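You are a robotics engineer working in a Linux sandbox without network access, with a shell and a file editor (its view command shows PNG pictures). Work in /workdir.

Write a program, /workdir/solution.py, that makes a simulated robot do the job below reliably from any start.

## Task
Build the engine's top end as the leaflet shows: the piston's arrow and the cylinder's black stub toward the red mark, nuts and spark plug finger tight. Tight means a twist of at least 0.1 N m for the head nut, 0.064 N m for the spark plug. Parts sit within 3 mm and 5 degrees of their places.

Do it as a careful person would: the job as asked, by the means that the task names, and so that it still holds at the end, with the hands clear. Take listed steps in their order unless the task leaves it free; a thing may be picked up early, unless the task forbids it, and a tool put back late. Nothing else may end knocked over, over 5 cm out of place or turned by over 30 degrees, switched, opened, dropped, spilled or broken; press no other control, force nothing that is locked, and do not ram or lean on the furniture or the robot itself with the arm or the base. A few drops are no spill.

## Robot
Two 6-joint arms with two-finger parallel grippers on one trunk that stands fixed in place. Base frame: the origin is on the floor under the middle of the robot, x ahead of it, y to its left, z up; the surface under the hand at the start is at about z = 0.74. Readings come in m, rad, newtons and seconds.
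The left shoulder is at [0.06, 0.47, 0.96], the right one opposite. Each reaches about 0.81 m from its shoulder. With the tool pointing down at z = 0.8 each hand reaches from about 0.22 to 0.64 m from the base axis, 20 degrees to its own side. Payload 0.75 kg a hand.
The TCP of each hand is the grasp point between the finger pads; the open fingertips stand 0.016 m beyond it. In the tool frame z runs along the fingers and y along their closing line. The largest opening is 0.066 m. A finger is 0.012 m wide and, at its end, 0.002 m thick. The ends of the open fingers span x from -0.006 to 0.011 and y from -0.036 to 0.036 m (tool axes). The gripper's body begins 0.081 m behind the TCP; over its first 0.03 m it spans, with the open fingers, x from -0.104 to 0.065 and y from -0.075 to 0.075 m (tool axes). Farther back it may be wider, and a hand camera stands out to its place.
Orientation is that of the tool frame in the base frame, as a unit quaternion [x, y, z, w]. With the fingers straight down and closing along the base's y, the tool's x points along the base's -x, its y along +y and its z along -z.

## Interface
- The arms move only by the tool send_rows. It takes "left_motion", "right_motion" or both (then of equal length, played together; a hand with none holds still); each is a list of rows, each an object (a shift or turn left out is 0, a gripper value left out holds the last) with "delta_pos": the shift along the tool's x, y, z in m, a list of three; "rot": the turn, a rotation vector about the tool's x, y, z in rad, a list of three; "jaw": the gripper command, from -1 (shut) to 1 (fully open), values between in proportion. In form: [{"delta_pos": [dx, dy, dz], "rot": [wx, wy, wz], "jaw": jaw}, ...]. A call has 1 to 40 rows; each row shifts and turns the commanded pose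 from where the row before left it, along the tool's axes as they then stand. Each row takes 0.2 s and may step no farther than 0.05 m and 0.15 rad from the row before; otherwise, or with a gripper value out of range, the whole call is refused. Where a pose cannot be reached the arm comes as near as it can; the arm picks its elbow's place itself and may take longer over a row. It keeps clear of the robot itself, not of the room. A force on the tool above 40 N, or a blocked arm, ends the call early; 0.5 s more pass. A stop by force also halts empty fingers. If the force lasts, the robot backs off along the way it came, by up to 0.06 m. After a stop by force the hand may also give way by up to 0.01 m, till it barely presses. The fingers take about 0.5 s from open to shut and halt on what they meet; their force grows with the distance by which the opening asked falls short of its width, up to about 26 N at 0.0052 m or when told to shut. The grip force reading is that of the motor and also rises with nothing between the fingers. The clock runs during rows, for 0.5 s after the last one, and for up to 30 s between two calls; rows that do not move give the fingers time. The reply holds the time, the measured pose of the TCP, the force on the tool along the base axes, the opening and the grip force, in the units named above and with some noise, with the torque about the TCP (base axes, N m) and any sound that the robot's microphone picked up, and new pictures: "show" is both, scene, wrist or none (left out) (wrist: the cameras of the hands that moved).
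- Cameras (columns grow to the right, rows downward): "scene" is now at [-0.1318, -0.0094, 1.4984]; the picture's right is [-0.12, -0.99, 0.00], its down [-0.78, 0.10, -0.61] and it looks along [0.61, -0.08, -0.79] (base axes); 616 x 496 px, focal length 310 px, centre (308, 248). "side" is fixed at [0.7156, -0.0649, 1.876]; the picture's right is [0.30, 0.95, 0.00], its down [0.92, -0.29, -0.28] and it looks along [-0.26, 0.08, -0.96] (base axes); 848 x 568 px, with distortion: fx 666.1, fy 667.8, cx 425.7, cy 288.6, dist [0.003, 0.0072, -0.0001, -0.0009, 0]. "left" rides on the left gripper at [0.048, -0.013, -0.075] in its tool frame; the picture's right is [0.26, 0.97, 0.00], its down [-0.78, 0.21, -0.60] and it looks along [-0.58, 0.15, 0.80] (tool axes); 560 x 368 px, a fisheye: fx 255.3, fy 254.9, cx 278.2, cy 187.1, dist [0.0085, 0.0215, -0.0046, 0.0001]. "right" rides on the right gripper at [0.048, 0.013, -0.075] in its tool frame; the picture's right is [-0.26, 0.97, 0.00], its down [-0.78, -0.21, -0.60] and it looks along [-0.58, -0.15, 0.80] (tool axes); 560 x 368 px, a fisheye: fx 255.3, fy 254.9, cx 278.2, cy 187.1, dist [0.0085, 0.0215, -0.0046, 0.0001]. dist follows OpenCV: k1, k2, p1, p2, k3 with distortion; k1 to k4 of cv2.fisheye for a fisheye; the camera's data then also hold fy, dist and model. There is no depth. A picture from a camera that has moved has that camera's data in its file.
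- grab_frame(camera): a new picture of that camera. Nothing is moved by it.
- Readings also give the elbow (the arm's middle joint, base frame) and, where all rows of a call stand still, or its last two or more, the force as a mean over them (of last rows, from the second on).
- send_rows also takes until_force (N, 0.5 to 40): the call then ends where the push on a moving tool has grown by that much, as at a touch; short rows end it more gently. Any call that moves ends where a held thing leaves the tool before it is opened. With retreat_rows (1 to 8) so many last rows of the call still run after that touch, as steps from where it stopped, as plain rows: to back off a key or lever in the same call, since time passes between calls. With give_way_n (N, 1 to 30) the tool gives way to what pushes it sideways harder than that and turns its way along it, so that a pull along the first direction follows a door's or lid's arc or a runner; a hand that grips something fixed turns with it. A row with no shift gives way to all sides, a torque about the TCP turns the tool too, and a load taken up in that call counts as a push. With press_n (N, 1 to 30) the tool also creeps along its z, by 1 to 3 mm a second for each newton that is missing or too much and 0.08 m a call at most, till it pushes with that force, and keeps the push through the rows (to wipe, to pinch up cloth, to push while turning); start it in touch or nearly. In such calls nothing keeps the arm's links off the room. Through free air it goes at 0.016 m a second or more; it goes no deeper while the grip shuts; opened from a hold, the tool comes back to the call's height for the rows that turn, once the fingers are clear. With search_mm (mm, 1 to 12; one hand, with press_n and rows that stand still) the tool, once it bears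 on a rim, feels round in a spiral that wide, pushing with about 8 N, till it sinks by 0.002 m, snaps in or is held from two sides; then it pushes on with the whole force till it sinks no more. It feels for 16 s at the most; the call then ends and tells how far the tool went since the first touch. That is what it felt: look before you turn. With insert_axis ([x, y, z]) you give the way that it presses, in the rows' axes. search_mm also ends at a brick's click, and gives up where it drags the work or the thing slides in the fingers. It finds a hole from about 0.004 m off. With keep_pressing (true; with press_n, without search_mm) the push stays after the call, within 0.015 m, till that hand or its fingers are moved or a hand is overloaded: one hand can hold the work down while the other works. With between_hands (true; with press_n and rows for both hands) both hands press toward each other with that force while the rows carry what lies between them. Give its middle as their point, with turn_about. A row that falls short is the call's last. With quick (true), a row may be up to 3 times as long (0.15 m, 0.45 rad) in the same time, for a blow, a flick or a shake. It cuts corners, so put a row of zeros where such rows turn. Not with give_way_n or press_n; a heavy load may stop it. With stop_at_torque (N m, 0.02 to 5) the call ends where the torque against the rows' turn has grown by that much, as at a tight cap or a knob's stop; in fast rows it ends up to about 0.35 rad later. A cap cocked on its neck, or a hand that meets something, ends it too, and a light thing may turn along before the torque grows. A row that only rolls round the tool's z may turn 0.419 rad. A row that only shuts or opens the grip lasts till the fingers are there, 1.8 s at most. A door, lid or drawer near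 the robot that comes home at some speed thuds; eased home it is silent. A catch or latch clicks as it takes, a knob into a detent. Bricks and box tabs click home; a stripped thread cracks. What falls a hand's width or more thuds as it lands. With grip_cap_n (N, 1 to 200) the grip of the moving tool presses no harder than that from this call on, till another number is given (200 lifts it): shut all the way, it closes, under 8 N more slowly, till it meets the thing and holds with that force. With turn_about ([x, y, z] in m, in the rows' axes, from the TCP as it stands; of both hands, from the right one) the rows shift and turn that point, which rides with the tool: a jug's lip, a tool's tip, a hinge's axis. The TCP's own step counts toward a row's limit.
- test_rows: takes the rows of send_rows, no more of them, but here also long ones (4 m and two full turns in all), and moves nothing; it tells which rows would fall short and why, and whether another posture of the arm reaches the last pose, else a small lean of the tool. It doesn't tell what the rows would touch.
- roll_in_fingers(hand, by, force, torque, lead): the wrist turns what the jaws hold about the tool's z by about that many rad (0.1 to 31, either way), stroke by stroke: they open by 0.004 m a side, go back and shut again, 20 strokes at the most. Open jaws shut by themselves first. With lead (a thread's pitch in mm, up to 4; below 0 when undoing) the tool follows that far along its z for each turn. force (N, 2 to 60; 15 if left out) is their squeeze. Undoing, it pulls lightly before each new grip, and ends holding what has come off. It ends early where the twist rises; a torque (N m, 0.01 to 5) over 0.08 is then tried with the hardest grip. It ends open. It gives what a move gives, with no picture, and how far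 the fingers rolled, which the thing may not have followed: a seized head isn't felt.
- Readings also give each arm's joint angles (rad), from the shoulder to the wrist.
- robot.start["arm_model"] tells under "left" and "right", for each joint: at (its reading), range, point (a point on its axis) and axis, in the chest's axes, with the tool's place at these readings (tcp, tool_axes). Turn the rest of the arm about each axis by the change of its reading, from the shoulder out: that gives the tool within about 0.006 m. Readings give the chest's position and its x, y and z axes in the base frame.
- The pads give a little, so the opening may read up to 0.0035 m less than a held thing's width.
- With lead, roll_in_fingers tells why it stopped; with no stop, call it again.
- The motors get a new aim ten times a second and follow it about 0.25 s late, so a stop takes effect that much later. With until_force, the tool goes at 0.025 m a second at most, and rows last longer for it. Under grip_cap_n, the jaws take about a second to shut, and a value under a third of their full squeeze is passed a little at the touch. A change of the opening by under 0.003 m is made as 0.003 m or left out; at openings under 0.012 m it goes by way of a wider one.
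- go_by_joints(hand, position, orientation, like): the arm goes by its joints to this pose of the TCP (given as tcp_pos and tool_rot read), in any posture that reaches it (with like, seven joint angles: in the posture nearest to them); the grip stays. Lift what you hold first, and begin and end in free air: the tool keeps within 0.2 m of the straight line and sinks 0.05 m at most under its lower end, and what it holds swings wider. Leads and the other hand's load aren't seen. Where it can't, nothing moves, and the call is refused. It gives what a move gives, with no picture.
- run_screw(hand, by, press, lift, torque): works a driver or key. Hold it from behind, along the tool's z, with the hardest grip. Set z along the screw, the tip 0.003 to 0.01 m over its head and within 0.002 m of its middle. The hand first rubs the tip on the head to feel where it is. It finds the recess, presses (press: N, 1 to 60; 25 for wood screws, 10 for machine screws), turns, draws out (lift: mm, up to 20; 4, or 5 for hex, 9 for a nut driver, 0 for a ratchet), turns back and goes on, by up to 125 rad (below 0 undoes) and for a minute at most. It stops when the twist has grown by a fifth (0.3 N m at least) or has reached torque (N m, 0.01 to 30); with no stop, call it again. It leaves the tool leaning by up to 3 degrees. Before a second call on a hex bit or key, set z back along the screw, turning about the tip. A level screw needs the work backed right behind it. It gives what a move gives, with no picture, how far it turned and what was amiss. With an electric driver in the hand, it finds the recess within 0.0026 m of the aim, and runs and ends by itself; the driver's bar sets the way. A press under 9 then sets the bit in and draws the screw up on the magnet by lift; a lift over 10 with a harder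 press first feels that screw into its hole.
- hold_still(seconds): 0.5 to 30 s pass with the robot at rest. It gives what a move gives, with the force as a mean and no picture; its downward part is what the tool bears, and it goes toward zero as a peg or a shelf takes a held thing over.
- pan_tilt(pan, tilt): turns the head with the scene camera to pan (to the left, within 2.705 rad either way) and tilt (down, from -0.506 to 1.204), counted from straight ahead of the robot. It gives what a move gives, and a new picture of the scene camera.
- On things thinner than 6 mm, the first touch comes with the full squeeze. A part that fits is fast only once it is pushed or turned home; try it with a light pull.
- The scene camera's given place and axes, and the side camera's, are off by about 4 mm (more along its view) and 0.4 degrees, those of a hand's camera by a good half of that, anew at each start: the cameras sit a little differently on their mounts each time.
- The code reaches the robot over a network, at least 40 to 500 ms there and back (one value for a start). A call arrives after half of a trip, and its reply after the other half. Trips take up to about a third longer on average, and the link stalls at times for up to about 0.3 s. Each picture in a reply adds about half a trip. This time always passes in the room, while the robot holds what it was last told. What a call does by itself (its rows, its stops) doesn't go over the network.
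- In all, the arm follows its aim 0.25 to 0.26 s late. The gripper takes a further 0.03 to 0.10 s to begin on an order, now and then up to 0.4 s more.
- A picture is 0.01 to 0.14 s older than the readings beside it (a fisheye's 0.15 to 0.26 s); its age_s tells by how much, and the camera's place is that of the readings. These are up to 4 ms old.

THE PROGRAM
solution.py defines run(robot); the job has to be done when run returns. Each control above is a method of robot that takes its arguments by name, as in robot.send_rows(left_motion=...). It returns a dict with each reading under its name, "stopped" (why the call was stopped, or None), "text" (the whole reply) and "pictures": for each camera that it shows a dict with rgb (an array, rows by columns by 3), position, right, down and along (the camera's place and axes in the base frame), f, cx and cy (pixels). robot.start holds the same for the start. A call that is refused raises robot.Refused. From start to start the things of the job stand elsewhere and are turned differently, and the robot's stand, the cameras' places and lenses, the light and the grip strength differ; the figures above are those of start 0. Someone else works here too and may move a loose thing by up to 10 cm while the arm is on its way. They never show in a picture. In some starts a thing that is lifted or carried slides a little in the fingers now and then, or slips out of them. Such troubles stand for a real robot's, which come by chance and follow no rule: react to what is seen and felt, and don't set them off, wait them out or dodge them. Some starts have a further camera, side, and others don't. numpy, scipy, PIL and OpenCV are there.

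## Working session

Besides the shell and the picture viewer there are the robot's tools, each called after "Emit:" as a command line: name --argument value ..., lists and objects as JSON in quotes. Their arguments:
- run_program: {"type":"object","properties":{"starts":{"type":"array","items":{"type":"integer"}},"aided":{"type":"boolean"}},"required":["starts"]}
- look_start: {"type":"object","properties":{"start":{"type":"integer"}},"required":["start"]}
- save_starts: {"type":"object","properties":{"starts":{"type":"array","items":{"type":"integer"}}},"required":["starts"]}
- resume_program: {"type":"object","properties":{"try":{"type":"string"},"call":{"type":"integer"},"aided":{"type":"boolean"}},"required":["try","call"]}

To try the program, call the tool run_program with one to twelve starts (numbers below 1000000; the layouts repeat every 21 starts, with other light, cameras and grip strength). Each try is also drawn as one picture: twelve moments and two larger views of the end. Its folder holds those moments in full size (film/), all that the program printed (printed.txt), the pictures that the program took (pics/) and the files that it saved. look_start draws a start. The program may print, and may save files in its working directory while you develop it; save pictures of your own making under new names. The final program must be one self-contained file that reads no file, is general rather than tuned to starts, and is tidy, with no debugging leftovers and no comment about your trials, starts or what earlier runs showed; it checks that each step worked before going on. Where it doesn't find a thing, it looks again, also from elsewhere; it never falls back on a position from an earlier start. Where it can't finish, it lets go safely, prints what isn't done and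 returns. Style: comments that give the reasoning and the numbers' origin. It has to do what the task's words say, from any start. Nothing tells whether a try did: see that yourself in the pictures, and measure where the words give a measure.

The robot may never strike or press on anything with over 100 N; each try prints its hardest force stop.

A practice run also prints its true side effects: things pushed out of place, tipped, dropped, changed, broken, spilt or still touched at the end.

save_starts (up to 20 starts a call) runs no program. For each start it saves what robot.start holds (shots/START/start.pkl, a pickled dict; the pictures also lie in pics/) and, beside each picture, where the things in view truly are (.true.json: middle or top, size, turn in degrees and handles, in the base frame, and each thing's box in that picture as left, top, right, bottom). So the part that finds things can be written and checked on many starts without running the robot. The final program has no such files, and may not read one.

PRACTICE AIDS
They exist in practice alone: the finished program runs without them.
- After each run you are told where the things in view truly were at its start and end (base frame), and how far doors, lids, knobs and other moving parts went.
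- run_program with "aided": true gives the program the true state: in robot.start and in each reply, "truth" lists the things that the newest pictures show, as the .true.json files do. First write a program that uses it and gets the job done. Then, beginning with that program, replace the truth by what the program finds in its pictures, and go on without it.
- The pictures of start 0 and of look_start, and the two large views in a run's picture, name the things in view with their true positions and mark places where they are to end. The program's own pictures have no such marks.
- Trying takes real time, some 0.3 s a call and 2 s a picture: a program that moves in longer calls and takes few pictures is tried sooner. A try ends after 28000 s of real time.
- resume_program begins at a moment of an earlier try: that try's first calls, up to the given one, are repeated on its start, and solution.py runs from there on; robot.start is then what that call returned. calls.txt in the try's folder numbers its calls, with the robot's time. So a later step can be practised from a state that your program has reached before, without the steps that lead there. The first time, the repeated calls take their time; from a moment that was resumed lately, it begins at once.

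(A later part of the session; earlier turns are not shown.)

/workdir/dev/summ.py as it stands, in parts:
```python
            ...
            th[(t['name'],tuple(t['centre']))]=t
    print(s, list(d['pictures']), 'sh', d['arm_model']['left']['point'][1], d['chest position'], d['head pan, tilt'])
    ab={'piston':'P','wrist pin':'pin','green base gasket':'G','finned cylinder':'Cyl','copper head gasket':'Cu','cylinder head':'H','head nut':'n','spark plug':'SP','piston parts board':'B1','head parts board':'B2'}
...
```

View /workdir/view/a.png

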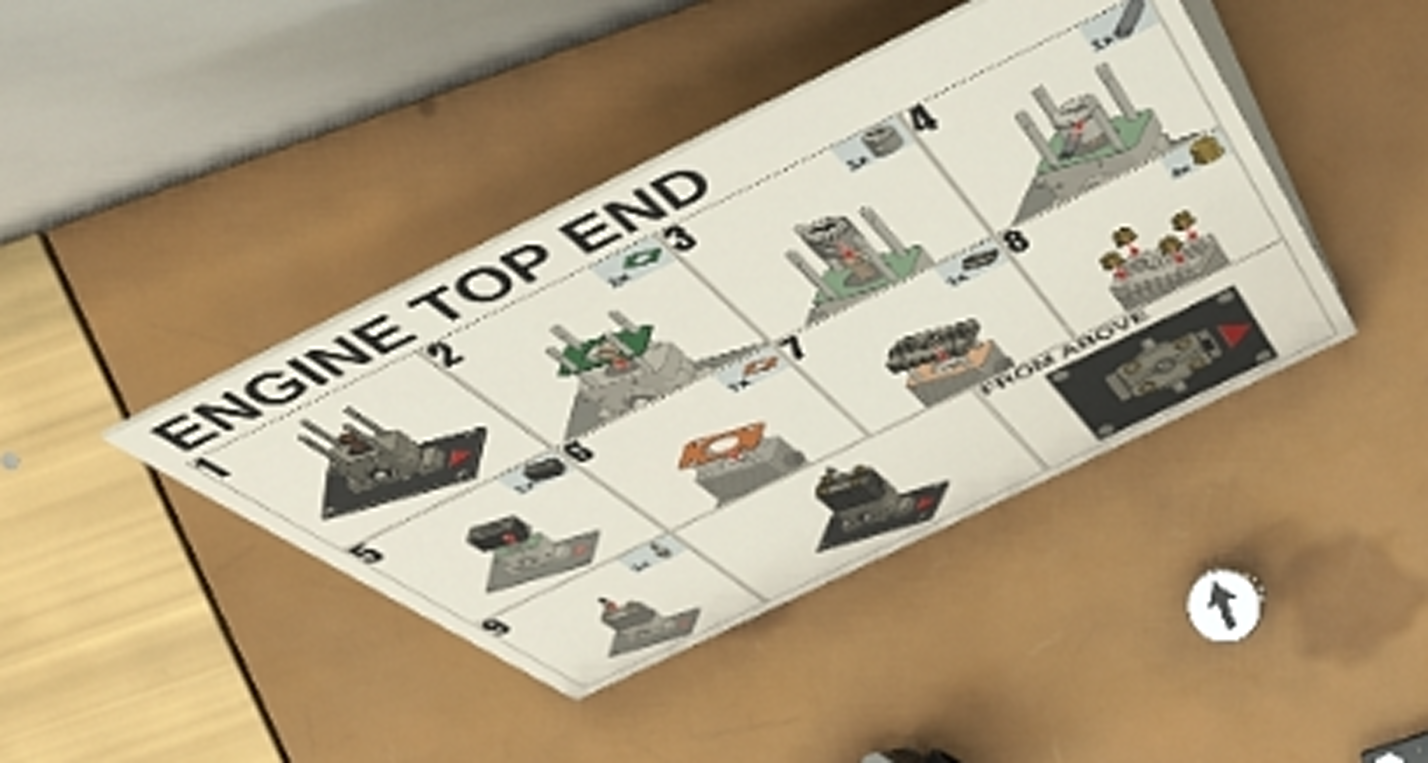

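View /workdir/view/b.png

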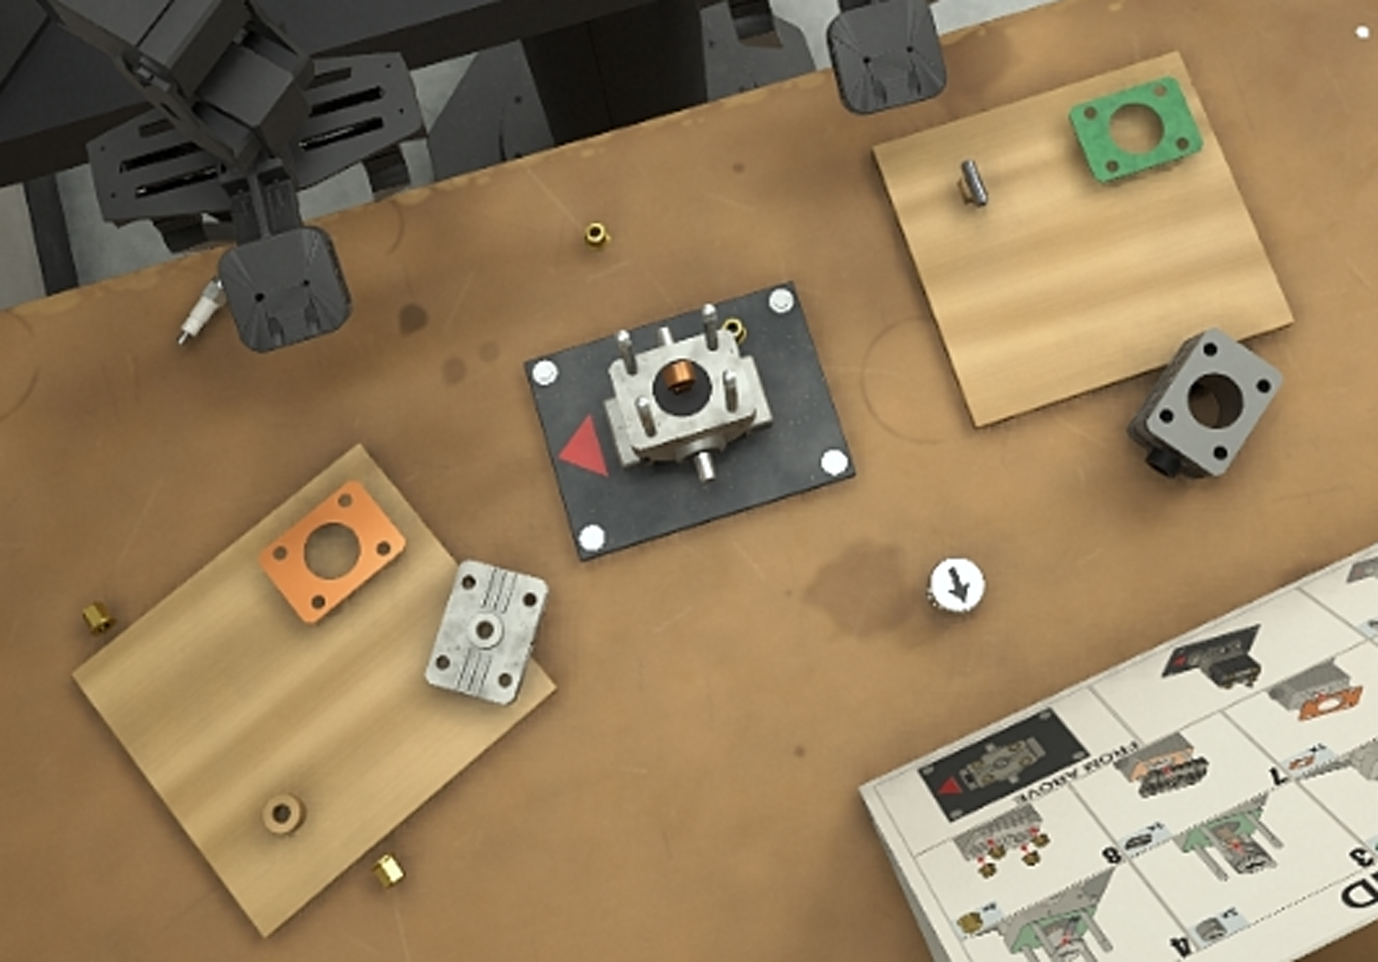

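```bash
cd /workdir; cat > dev/xlib.py <<'E'
import numpy as np, pickle, cv2, time
from scipy.spatial.transform import Rotation as Rot
LOG=[]
def rv(v): return Rot.from_rotvec(v).as_matrix()
def Rz(a): return rv([0,0,a])
def Ry(a): return rv([0,a,0])
def Rx(a): return rv([a,0,0])
DOWN=np.diag([-1.,1,-1])
class X:
    def __init__(s,robot):
        s.r=robot; s.last=robot.start; LOG.append(('start',{},robot.start))
    def call(s,name,**k):
        r=getattr(s.r,name)(**k)
        if 'left_tcp_pos' in r: s.last=r
        LOG.append((name,k,r)); return r
    def pose(s,h):
        return np.array(s.last[h+'_tcp_pos']),Rot.from_quat(s.last[h+'_tool_rot']).as_matrix()
    def rows(s,h,p,R,step=0.03,rs=0.12,jaw=None):
        p0,R0=s.pose(h); w=Rot.from_matrix(R0.T@R).as_rotvec(); d=np.array(p)-p0
        n=int(max(1,np.ceil(np.linalg.norm(d)/step),np.ceil(np.linalg.norm(w)/rs)))
        out=[]
        for i in range(n):
            Ri=R0@rv(w*i/n); row={'delta_pos':(Ri.T@d/n).tolist(),'rot':(w/n).tolist()}
            if jaw is not None: row['jaw']=jaw
            out.append(row)
        return out
    def move(s,h,p,R,show=None,step=0.03,rs=0.12,jaw=None,**k):
        rows=s.rows(h,p,R,step,rs,jaw)
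        for i in range(0,len(rows),40):
            r=s.call('send_rows',**{h+'_motion':rows[i:i+40]},**k)
        p1,R1=s.pose(h)
        print('move',h,np.round(p,4),'err mm',np.round((p1-p)*1e3,1),'deg',np.round(np.degrees(Rot.from_matrix(R1@R.T).as_rotvec()),2),r['stopped'],'t',r['t'],'F',r[h+'_contact_force'])
        return r
    def grab(s,c):
        return s.call('grab_frame',camera=c)
def save():
    pickle.dump(LOG,open('log.pkl','wb'))
E
cat dev/xlib.py > solution.py; cat >> solution.py <<'E'
def run(robot):
    x=X(robot)
    try:
        print(robot.start.get('truth'))
        print([m for m in dir(robot) if not m.startswith('_')])
        h='left'
        R=Rz(0.15)@Ry(-0.6)@DOWN
        r=x.move(h,[0.62,0.14,0.93],R); print(r['text'])
        r=x.move(h,[0.62,0.14,0.93],R)
        r=x.grab(h); print(r['text'])
        x.move(h,[0.66,0.10,0.86],R); x.grab(h)
        x.move(h,[0.64,0.22,0.87],R); x.grab(h)
        x.move(h,[0.66,0.22,0.93],R); x.grab(h)
        x.move(h,[0.67,0.10,0.93],R); x.grab(h)
        x.move(h,[0.50,0.10,0.98],DOWN)
        x.move(h,[0.47,-0.03,0.95],DOWN); x.grab(h)
        x.move(h,[0.47,-0.03,0.92],DOWN); x.grab(h)
        x.move(h,[0.42,-0.03,0.92],DOWN); x.grab(h)
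        x.move(h,[0.50,-0.03,0.93],Ry(0.5)@DOWN); x.grab(h)
        x.move(h,[0.45,0.03,0.92],Rz(-1.3)@DOWN); x.grab(h)
        x.move(h,[0.37,0.19,0.92],DOWN); x.grab(h)
        x.move(h,[0.37,0.19,0.81],DOWN); x.grab(h)
        x.move(h,[0.365,0.307,0.82],DOWN); x.grab(h)
        x.move(h,[0.365,0.307,0.90],DOWN)
        x.move(h,[0.56,0.27,0.90],DOWN);x.grab(h)
        x.move(h,[0.54,0.27,0.85],DOWN);x.grab(h)
        x.move(h,[0.58,0.09,0.86],DOWN);x.grab(h)
        x.move(h,[0.59,0.09,0.81],DOWN);x.grab(h)
        x.move(h,[0.50,0.2,0.95],DOWN)
        h='right'
        x.move(h,[0.29,-0.33,0.9],DOWN);x.grab(h)
        x.move(h,[0.29,-0.33,0.79],DOWN);x.grab(h)
        x.move(h,[0.30,-0.07,0.87],DOWN);x.grab(h)
        x.move(h,[0.31,-0.07,0.79],DOWN);x.grab(h)
        x.move(h,[0.33,-0.1,0.9],DOWN)
        x.move(h,[0.55,-0.21,0.9],DOWN)
        x.move(h,[0.55,-0.21,0.81],DOWN);x.grab(h)
        x.move(h,[0.48,-0.29,0.81],DOWN);x.grab(h)
        x.move(h,[0.64,-0.34,0.81],DOWN);x.grab(h)
        x.move(h,[0.5,-0.3,0.95],DOWN)
    finally:
        save()
E
```

```text
(no output)
```

Emit:
run_program --starts '[0]' --aided true

```text
start 0: the program ran to its end; ended at 51 s after 55 calls; force stops 0; side effects: none; picture: runs/003_start0/film.png
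truly, at the start (base frame, m): piston middle [0.623, 0.086, 0.757], turned 2.0 degrees; wrist pin middle [0.37, 0.187, 0.766], turned -89.0 degrees; green base gasket middle [0.365, 0.307, 0.763], turned -89.0 degrees; finned cylinder middle [0.565, 0.273, 0.772], turned -53.0 degrees; copper head gasket middle [0.481, -0.289, 0.763], turned -67.0 degrees; cylinder head middle [0.56, -0.207, 0.761], turned -33.0 degrees; head nut middle [0.322, -0.069, 0.748], turned 29.0 degrees; head nut middle [0.682, -0.305, 0.748], turned -70.0 degrees; head nut middle [0.417, 0.0, 0.756], turned 157.0 degrees; head nut middle [0.474, -0.446, 0.748], turned -158.0 degrees; spark plug middle [0.291, -0.333, 0.748], turned -49.0 degrees; piston parts board middle [0.421, 0.248, 0.752], turned -89.0 degrees; head parts board middle [0.555, -0.322, 0.753], turned -67.0 degrees
truly, at the end (base frame, m): piston middle [0.623, 0.086, 0.757], turned 2.0 degrees; wrist pin middle [0.37, 0.187, 0.766], turned -89.0 degrees; green base gasket middle [0.365, 0.307, 0.763], turned -89.0 degrees; finned cylinder middle [0.565, 0.273, 0.772], turned -53.0 degrees; copper head gasket middle [0.481, -0.289, 0.763], turned -67.0 degrees; cylinder head middle [0.56, -0.207, 0.761], turned -33.0 degrees; head nut middle [0.322, -0.069, 0.748], turned 29.0 degrees; head nut middle [0.682, -0.305, 0.748], turned -70.0 degrees; head nut middle [0.417, 0.0, 0.756], turned 157.0 degrees; head nut middle [0.474, -0.446, 0.748], turned -158.0 degrees; spark plug middle [0.291, -0.333, 0.748], turned -49.0 degrees; head parts board middle [0.555, -0.322, 0.753], turned -67.0 degrees; piston parts board middle [0.421, 0.248, 0.752], turned -89.0 degrees; top end leaflet middle [0.793, 0.208, 0.873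], turned -83.0 degrees; lid middle [0.878, -0.345, 0.893], turned -80.0 degrees; brake cleaner can middle [0.878, -0.345, 0.821], turned -80.0 degrees
[107.2 151.7  33.1] deg [  1.27 -18.07   4.14] None t 12.4 F [3.5, -2.8, -0.8]
move left [ 0.42 -0.03  0.92] err mm [129.6 129.3  11.9] deg [  2.07 -14.02   3.33] None t 13.7 F [4.6, -3.5, -5.5]
move left [ 0.5  -0.03  0.93] err mm [ 48.2 127.7  15.7] deg [  1.72 -43.     2.95] None t 14.6 F [-4.8, 5.3, -2.1]
move left [0.45 0.03 0.92] err mm [ 5.2  5.6 10.8] deg [-0.86 -1.51  3.86] None t 17.7 F [-4.4, 5.0, 1.0]
move left [0.37 0.19 0.92] err mm [  0.1  -0.6 -12.3] deg [ 0.8   1.03 -1.15] None t 20.6 F [12.9, -12.4, -2.1]
move left [0.37 0.19 0.81] err mm [ 4.7 -4.1 16.8] deg [-1.49 -1.49  0.46] None t 22.1 F [1.8, -2.1, 5.8]
move left [0.365 0.307 0.82 ] err mm [ -5.8   1.6 -10.7] deg [0.92 1.6  0.34] None t 23.8 F [12.3, -7.0, -5.8]
move left [0.365 0.307 0.9  ] err mm [-3.4  3.4 -4.9] deg [0.34 0.46 0.  ] None t 25.3 F [0.1, 0.3, -10.0]
move left [0.56 0.27 0.9 ] err mm [ 1.5 -2.3 18.1] deg [-0.8  -1.38 -0.11] None t 27.3 F [-22.2, 8.1, -2.2]
move left [0.54 0.27 0.85] err mm [5.1 0.1 5.4] deg [-0.46 -0.57 -0.23] None t 28.6 F [4.0, -0.3, 5.8]
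move left [0.58 0.09 0.86] err mm [-12.2  59.4  -4.2] deg [-0.46 -0.69  0.11] None t 30.6 F [-1.5, 1.8, 3.6]
move left [0.59 0.09 0.81] err mm [-24.6  60.3  38.4] deg [0.11 0.23 0.  ] None t 31.5 F [-12.2, 7.6, 0.6]
move left [0.5  0.2  0.95] err mm [ -0.8  -4.5 -17.1] deg [0.92 1.38 0.  ] None t 33.3 F [21.8, -13.5, 0.9]
move right [ 0.29 -0.33  0.9 ] err mm [0.8 1.8 1.4] deg [-0.46  0.69  0.  ] None t 35.3 F [9.7, 6.7, -0.4]
move right [ 0.29 -0.33  0.79] err mm [4.8 3.5 6.3] deg [ 0.92 -1.26  0.11] None t 36.8 F [2.4, 1.4, 6.2]
move right [ 0.3  -0.07  0.87] err mm [-1.6 -6.4 -7.9] deg [-0.34  0.   -0.11] None t 39.3 F [-8.0, -12.7, 0.0]
move right [ 0.31 -0.07  0.79] err mm [-2.1  0.4  1.1] deg [-0.8   0.34 -0.23] None t 40.6 F [-7.6, -11.4, 4.4]
move right [ 0.33 -0.1   0.9 ] err mm [  0.1  -2.7 -17.6] deg [-1.03  0.92  0.11] None t 42.1 F [-1.7, -1.0, -7.4]
move right [ 0.55 -0.21  0.9 ] err mm [-0.9  4.4 15.5] deg [ 1.95 -0.57  0.11] None t 44.5 F [-21.4, -12.0, -2.8]
move right [ 0.55 -0.21  0.81] err mm [1.6 1.2 6.8] deg [ 0.46 -0.34  0.23] None t 45.9 F [3.4, 2.4, 5.1]
move right [ 0.48 -0.29  0.81] err mm [ -2.8  -1.4 -18.7] deg [-1.15  1.83 -0.34] None t 47.4 F [14.1, 6.8, -5.1]
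move right [ 0.64 -0.34  0.81] err mm [ 3.4 -0.5 17.8] deg [ 0.8  -1.83  0.  ] None t 49.2 F [-27.1, -6.6, 0.2]
move right [ 0.5  -0.3   0.95] err mm [  3.    0.3 -11.9] deg [-0.57  1.15  0.34] None t 51.3 F [16.3, 5.6, -2.0]
```

```bash
cd /workdir; ls runs/003_start0 runs/003_start0/pics | head -80; sed -n 2,60p runs/003_start0/printed.txt | cut -c1-250; head -20 runs/003_start0/calls.txt
```

```text
runs/003_start0:
calls.txt
film
film.png
log.pkl
pics
printed.txt
solution.py

runs/003_start0/pics:
000_left.json
000_left.png
000_right.json
000_right.png
000_scene.json
000_scene.png
000_side.json
000_side.png
003_left.json
003_left.png
005_left.json
005_left.png
008_left.json
008_left.png
010_left.json
010_left.png
012_left.json
012_left.png
015_left.json
015_left.png
018_left.json
018_left.png
020_left.json
020_left.png
022_left.json
022_left.png
025_left.json
025_left.png
027_left.json
027_left.png
029_left.json
029_left.png
032_left.json
032_left.png
035_left.json
035_left.png
037_left.json
037_left.png
040_left.json
040_left.png
042_left.json
042_left.png
045_right.json
045_right.png
048_right.json
048_right.png
050_right.json
050_right.png
052_right.json
052_right.png
057_right.json
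057_right.png
060_right.json
060_right.png
062_right.json
062_right.png
['Refused', 'start']
move left [0.62 0.14 0.93] err mm [-2.7 -3.   3.3] deg [-0.46  0.89  0.05] None t 2.8 F [-23.3, 18.0, -1.7]
t: 2.8
left_tcp_pos: [0.6173, 0.137, 0.9333]
left_tool_rot: [-0.073, 0.955, 0.019, 0.287]
left_contact_force: [-23.3, 18.0, -1.7]
left_ft_torque: [0.12, 0.4, 0.19]
left_grip_width: 0.066
left_gripper_force: 0.1
left_joint angles: [0.66, 0.871, 0.0, 0.726, -0.447, 1.154, 0.913]
left_elbow: [0.272, 0.3059, 1.1081]
right_tcp_pos: [0.3616, -0.2101, 1.0309]
right_tool_rot: [-0.001, 1.0, -0.004, -0.003]
right_contact_force: [4.8, 3.4, 2.3]
right_ft_torque: [-0.17, 0.23, 0.01]
right_grip_width: 0.066
right_gripper_force: 0.0
right_joint angles: [0.712, 0.14, 0.0, 1.491, 0.0, 1.522, 0.71]
right_elbow: [0.1362, -0.404, 1.2491]
left joints allow a turn about the tool's z of: [3.84, -2.094]
chest position: [0.0003, 0.0001, 0.9601]
chest axes: [[1.0, 0.0, 0.0], [0.0, 1.0, 0.0], [0.0, 0.0, 1.0]]
head pan, tilt: [-0.124, 0.909]
move left [0.62 0.14 0.93] err mm [ 2.4 -2.3  2.6] deg [-0.32 -0.66 -0.42] None t 3.6 F [7.2, -5.1, 6.4]
taken
move left [0.66 0.1  0.86] err mm [-13.4  19.5  33. ] deg [-0.29 -1.28  0.41] None t 4.9 F [-6.8, 6.8, 1.9]
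move left [0.64 0.22 0.87] err mm [ -5.9   0.7 -27.2] deg [1.09 2.57 0.09] None t 6.6 F [22.5, -13.6, -4.7]
move left [0.66 0.22 0.93] err mm [-3.2  0.9 -3.7] deg [ 0.25  0.58 -0.22] None t 8.1 F [-1.7, 1.1, -7.1]
move left [0.67 0.1  0.93] err mm [-3.3 63.4 27.1] deg [-1.03 -2.17 -0.08] None t 9.4 F [-8.0, 6.0, 0.7]
move left [0.5  0.1  0.98] err mm [ 90.9  36.4 -44.3] deg [  2.53 -17.95   4.49] None t 10.7 F [2.5, -0.6, -8.4]
move left [ 0.47 -0.03  0.95] err mm [113.6 159.6   0. ] deg [  1.73 -18.29   4.14] None t 11.5 F [-3.3, 3.0, -3.2]
move left [ 0.47 -0.03  0.92] err mm [107.2 151.7  33.1] deg [  1.27 -18.07   4.14] None t 12.4 F [3.5, -2.8, -0.8]
move left [ 0.42 -0.03  0.92] err mm [129.6 129.3  11.9] deg [  2.07 -14.02   3.33] None t 13.7 F [4.6, -3.5, -5.5]
move left [ 0.5  -0.03  0.93] err mm [ 48.2 127.7  15.7] deg [  1.72 -43.     2.95] None t 14.6 F [-4.8, 5.3, -2.1]
move left [0.45 0.03 0.92] err mm [ 5.2  5.6 10.8] deg [-0.86 -1.51  3.86] None t 17.7 F [-4.4, 5.0, 1.0]
move left [0.37 0.19 0.92] err mm [  0.1  -0.6 -12.3] deg [ 0.8   1.03 -1.15] None t 20.6 F [12.9, -12.4, -2.1]
move left [0.37 0.19 0.81] err mm [ 4.7 -4.1 16.8] deg [-1.49 -1.49  0.46] None t 22.1 F [1.8, -2.1, 5.8]
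move left [0.365 0.307 0.82 ] err mm [ -5.8   1.6 -10.7] deg [0.92 1.6  0.34] None t 23.8 F [12.3, -7.0, -5.8]
move left [0.365 0.307 0.9  ] err mm [-3.4  3.4 -4.9] deg [0.34 0.46 0.  ] None t 25.3 F [0.1, 0.3, -10.0]
move left [0.56 0.27 0.9 ] err mm [ 1.5 -2.3 18.1] deg [-0.8  -1.38 -0.11] None t 27.3 F [-22.2, 8.1, -2.2]
move left [0.54 0.27 0.85] err mm [5.1 0.1 5.4] deg [-0.46 -0.57 -0.23] None t 28.6 F [4.0, -0.3, 5.8]
move left [0.58 0.09 0.86] err mm [-12.2  59.4  -4.2] deg [-0.46 -0.69  0.11] None t 30.6 F [-1.5, 1.8, 3.6]
move left [0.59 0.09 0.81] err mm [-24.6  60.3  38.4] deg [0.11 0.23 0.  ] None t 31.5 F [-12.2, 7.6, 0.6]
move left [0.5  0.2  0.95] err mm [ -0.8  -4.5 -17.1] deg [0.92 1.38 0.  ] None t 33.3 F [21.8, -13.5, 0.9]
move right [ 0.29 -0.33  0.9 ] err mm [0.8 1.8 1.4] deg [-0.46  0.69  0.  ] None t 35.3 F [9.7, 6.7, -0.4]
move right [ 0.29 -0.33  0.79] err mm [4.8 3.5 6.3] deg [ 0.92 -1.26  0.11] None t 36.8 F [2.4, 1.4, 6.2]
move right [ 0.3  -0.07  0.87] err mm [-1.6 -6.4 -7.9] deg [-0.34  0.   -0.11] None t 39.3 F [-8.0, -12.7, 0.0]
move right [ 0.31 -0.07  0.79] err mm [-2.1  0.4  1.1] deg [-0.8   0.34 -0.23] None t 40.6 F [-7.6, -11.4, 4.4]
move right [ 0.33 -0.1   0.9 ] err mm [  0.1  -2.7 -17.6] deg [-1.03  0.92  0.11] None t 42.1 F [-1.7, -1.0, -7.4]
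move right [ 0.55 -0.21  0.9 ] err mm [-0.9  4.4 15.5] deg [ 1.95 -0.57  0.11] None t 44.5 F [-21.4, -12.0, -2.8]
move right [ 0.55 -0.21  0.81] err mm [1.6 1.2 6.8] deg [ 0.46 -0.34  0.23] None t 45.9 F [3.4, 2.4, 5.1]
move right [ 0.48 -0.29  0.81] err mm [ -2.8  -1.4 -18.7] deg [-1.15  1.83 -0.34] None t 47.4 F [14.1, 6.8, -5.1]
move right [ 0.64 -0.34  0.81] err mm [ 3.4 -0.5 17.8] deg [ 0.8  -1.83  0.  ] None t 49.2 F [-27.1, -6.6, 0.2]
move right [ 0.5  -0.3   0.95] err mm [  3.    0.3 -11.9] deg [-0.57  1.15  0.34] None t 51.3 F [16.3, 5.6, -2.0]
1 2.8 s send_rows
2 3.6 s send_rows
3 3.7 s grab_frame
4 4.9 s send_rows
5 5.0 s grab_frame
6 6.6 s send_rows
7 6.7 s grab_frame
8 8.1 s send_rows
9 8.2 s grab_frame
10 9.4 s send_rows
11 9.5 s grab_frame
12 10.7 s send_rows
13 11.5 s send_rows
14 11.6 s grab_frame
15 12.4 s send_rows
16 12.5 s grab_frame
17 13.7 s send_rows
18 13.8 s grab_frame
19 14.6 s send_rows
20 14.7 s grab_frame
```

```bash
cd /workdir; cat > dev/mont.py <<'E'
import sys, cv2, numpy as np
# mont.py out cols scale rot files...
out,cols,s,rot=sys.argv[1],int(sys.argv[2]),float(sys.argv[3]),int(sys.argv[4])
ims=[]
for f in sys.argv[5:]:
    crop=None
    if ':' in f: f,c=f.split(':'); crop=list(map(int,c.split(',')))
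    a=cv2.imread(f)
    if crop: a=a[crop[1]:crop[3],crop[0]:crop[2]]
    a=np.ascontiguousarray(np.rot90(a,rot)); a=cv2.resize(a,None,fx=s,fy=s,interpolation=cv2.INTER_CUBIC if s>1 else cv2.INTER_AREA)
    cv2.putText(a,f.split('/')[-1][:-4],(4,14),0,0.45,(0,255,255),1); ims.append(a)
H=max(i.shape[0] for i in ims); W=max(i.shape[1] for i in ims)
rows=(len(ims)+cols-1)//cols; M=np.zeros((rows*H,cols*W,3),np.uint8)
for k,i in enumerate(ims): M[k//cols*H:k//cols*H+i.shape[0],k%cols*W:k%cols*W+i.shape[1]]=i
cv2.imwrite(out,M)
E
P=runs/003_start0/pics; python3 dev/mont.py view/a.png 2 1.5 2 $P/005_left.png $P/008_left.png $P/010_left.png $P/022_left.png
```

```text
(no output)
```

View /workdir/view/a.png

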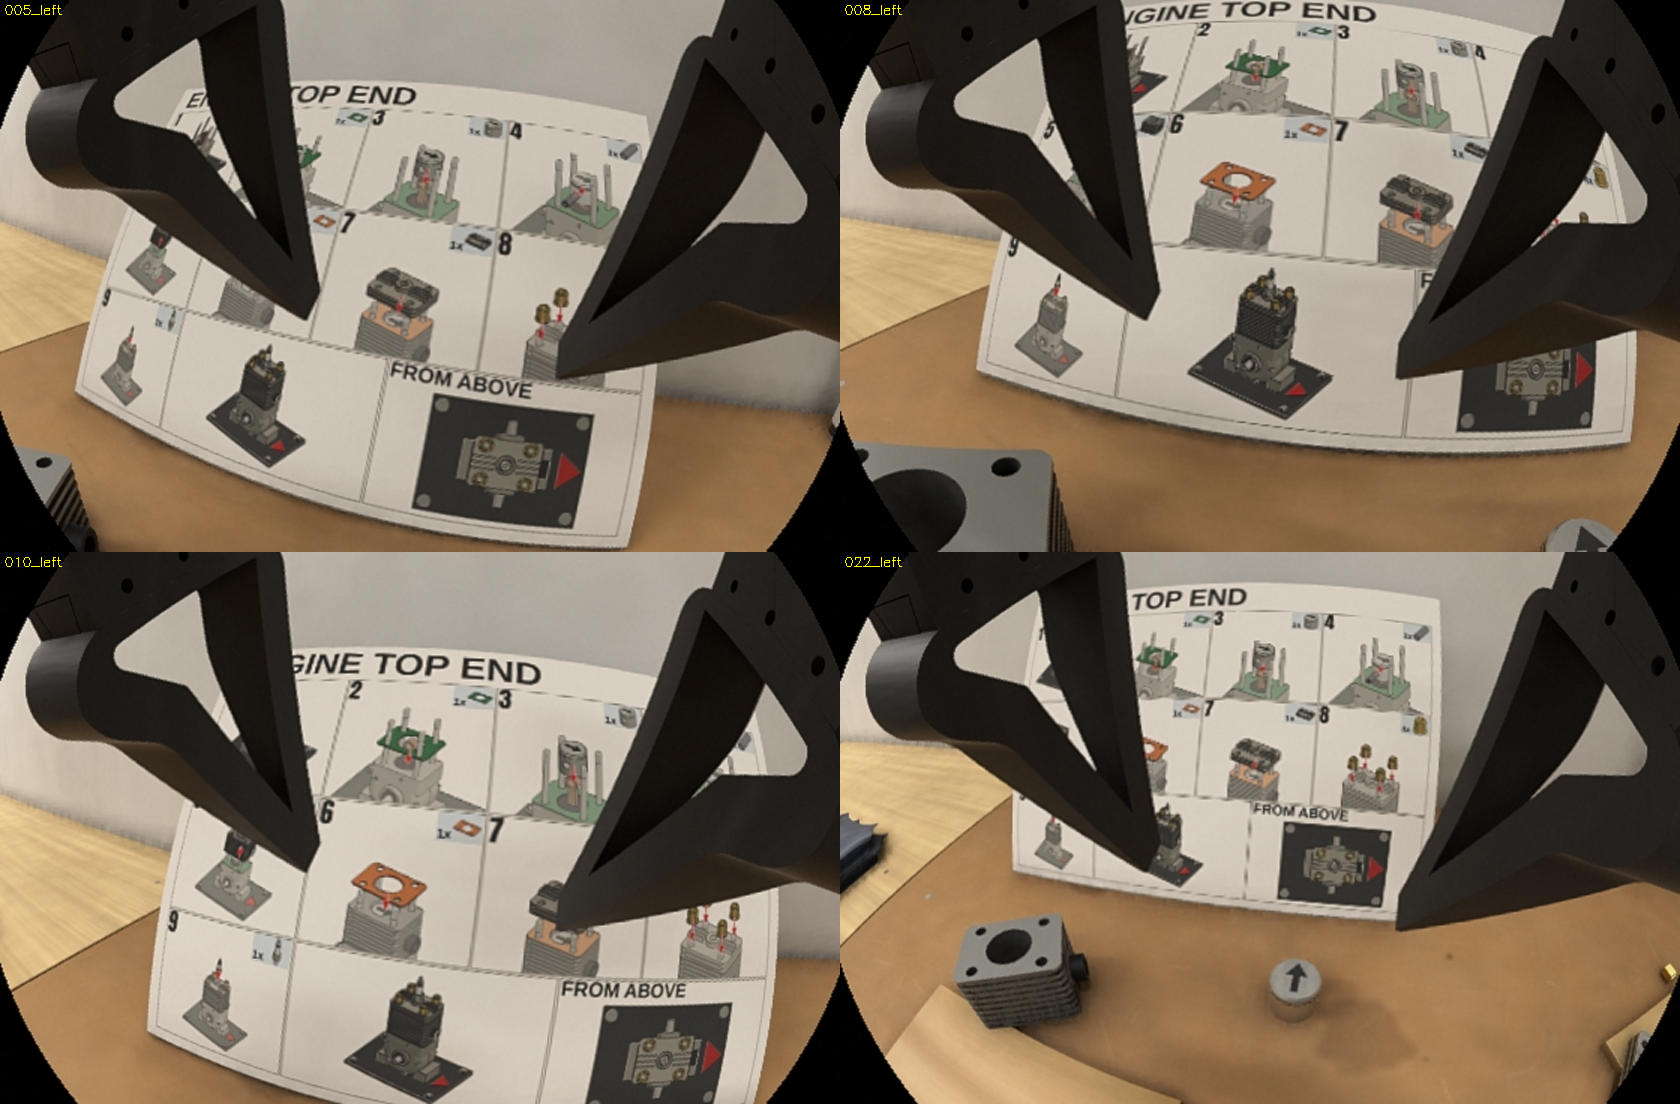

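```bash
cd /workdir; P=runs/003_start0/pics; python3 dev/mont.py view/a.png 3 1.1 2 $P/025_left.png $P/029_left.png $P/032_left.png $P/037_left.png $P/045_right.png $P/048_right.png $P/052_right.png $P/057_right.png $P/062_right.png
```

```text
(no output)
```

View /workdir/view/a.png

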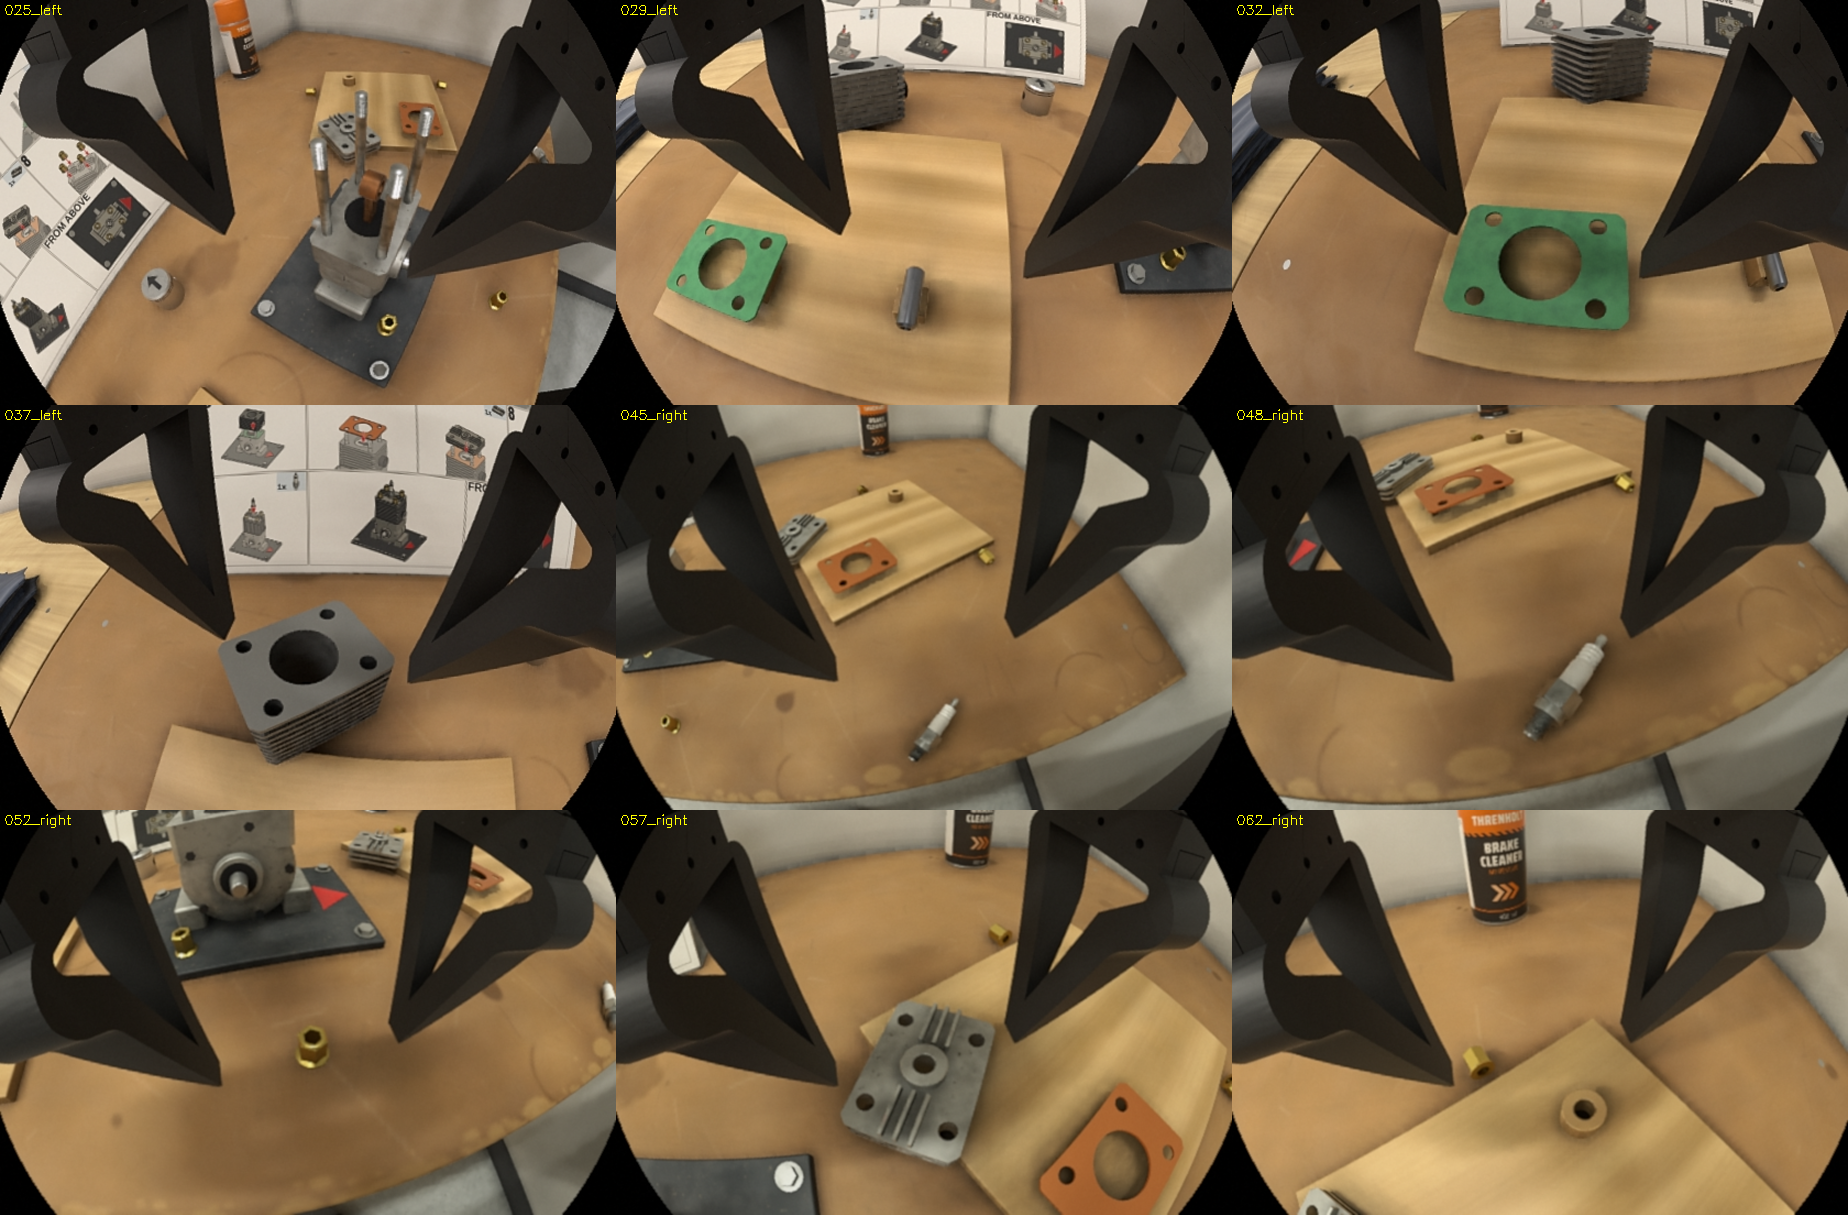

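```bash
cd /workdir; cat > dev/cam.py <<'E'
import numpy as np, cv2, pickle
class Cam:
    def __init__(s,p):
        s.rgb=p['rgb']; s.p=np.array(p['position'],float)
        R=np.array([p['right'],p['down'],p['along']],float).T
        u,_,vt=np.linalg.svd(R); s.R=u@vt
        s.f=np.array([p['f'],p.get('fy',p['f'])]); s.c=np.array([p['cx'],p['cy']])
        s.model=p.get('model'); s.k=np.array(p.get('dist',np.zeros(5)),float)
    def pc(s,q):
        q=np.asarray(q,float)
        if s.model=='fisheye':
            r=np.hypot(q[...,0],q[...,1])+1e-12; th=np.arctan2(r,q[...,2]); t2=th*th; k=s.k
            d=th*(1+t2*(k[0]+t2*(k[1]+t2*(k[2]+t2*k[3]))))
            xy=q[...,:2]*(d/r)[...,None]
        else:
            xy=q[...,:2]/q[...,2:3]; x,y=xy[...,0],xy[...,1]; r2=x*x+y*y; k=s.k
            g=1+r2*(k[0]+r2*(k[1]+r2*k[4]))
            xy=np.stack([x*g+2*k[2]*x*y+k[3]*(r2+2*x*x),y*g+k[2]*(r2+2*y*y)+2*k[3]*x*y],-1)
        return xy*s.f+s.c
    def proj(s,P): return s.pc((np.asarray(P,float)-s.p)@s.R)
    def rayc(s,uv):
        xy=(np.asarray(uv,float)-s.c)/s.f
        if s.model=='fisheye':
            d=np.linalg.norm(xy,axis=-1)+1e-12; th=d.copy(); k=s.k
            for _ in range(8):
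                t2=th*th; th=d/(1+t2*(k[0]+t2*(k[1]+t2*(k[2]+t2*k[3]))))
            return np.concatenate([xy*(np.sin(th)/d)[...,None],np.cos(th)[...,None]],-1)
        q=xy.copy()
        for _ in range(5):
            q=q+xy-(s.pc(np.concatenate([q,np.ones_like(q[...,:1])],-1))-s.c)/s.f
        v=np.concatenate([q,np.ones_like(q[...,:1])],-1); return v/np.linalg.norm(v,axis=-1,keepdims=True)
    def ray(s,uv): return s.rayc(uv)@s.R.T
    def hit(s,uv,z):
        d=s.ray(uv); return s.p+d*((z-s.p[2])/d[...,2])[...,None]
def start(s): return pickle.load(open(f'/workdir/shots/{s}/start.pkl','rb'))
E
cat > dev/top.py <<'E'
import sys; sys.path.insert(0,'dev')
from cam import *
ims=[]
for s in range(int(sys.argv[1]),int(sys.argv[2])):
    d=start(s); c=Cam(d['pictures']['side' if 'side' in d['pictures'] else 'scene'])
    res=0.0018
    X,Y=np.meshgrid(np.arange(0.86,0.22,-res),np.arange(0.48,-0.66,-res),indexing='ij')
    uv=c.proj(np.stack([X,Y,X*0+0.748],-1)).astype(np.float32)
    im=cv2.remap(c.rgb,uv[...,0],uv[...,1],cv2.INTER_LINEAR)[...,::-1].copy()
    for sy in (0.47,-0.47):
        cv2.circle(im,(int((0.48-sy)/res),int((0.86-0.06)/res)),int(0.6/res),(255,0,0),1)
    cv2.putText(im,str(s),(5,20),0,0.7,(0,255,255),2); ims.append(im)
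while len(ims)%3: ims.append(ims[0]*0)
cv2.imwrite('view/a.png',np.vstack([np.hstack(ims[i:i+3]) for i in range(0,len(ims),3)]))
E
python3 dev/top.py 0 12; cp view/a.png view/b.png; python3 dev/top.py 12 21; for s in $(seq 0 39); do ls shots/$s/pics | grep -c side.png; done | tr '\n' ' '
```

```text
1 1 1 1 1 1 1 1 1 1 1 1 1 1 1 1 1 1 1 1 1 1 1 1 1 1 1 1 1 1 1 1 1 1 1 1 1 1 1 1 
```

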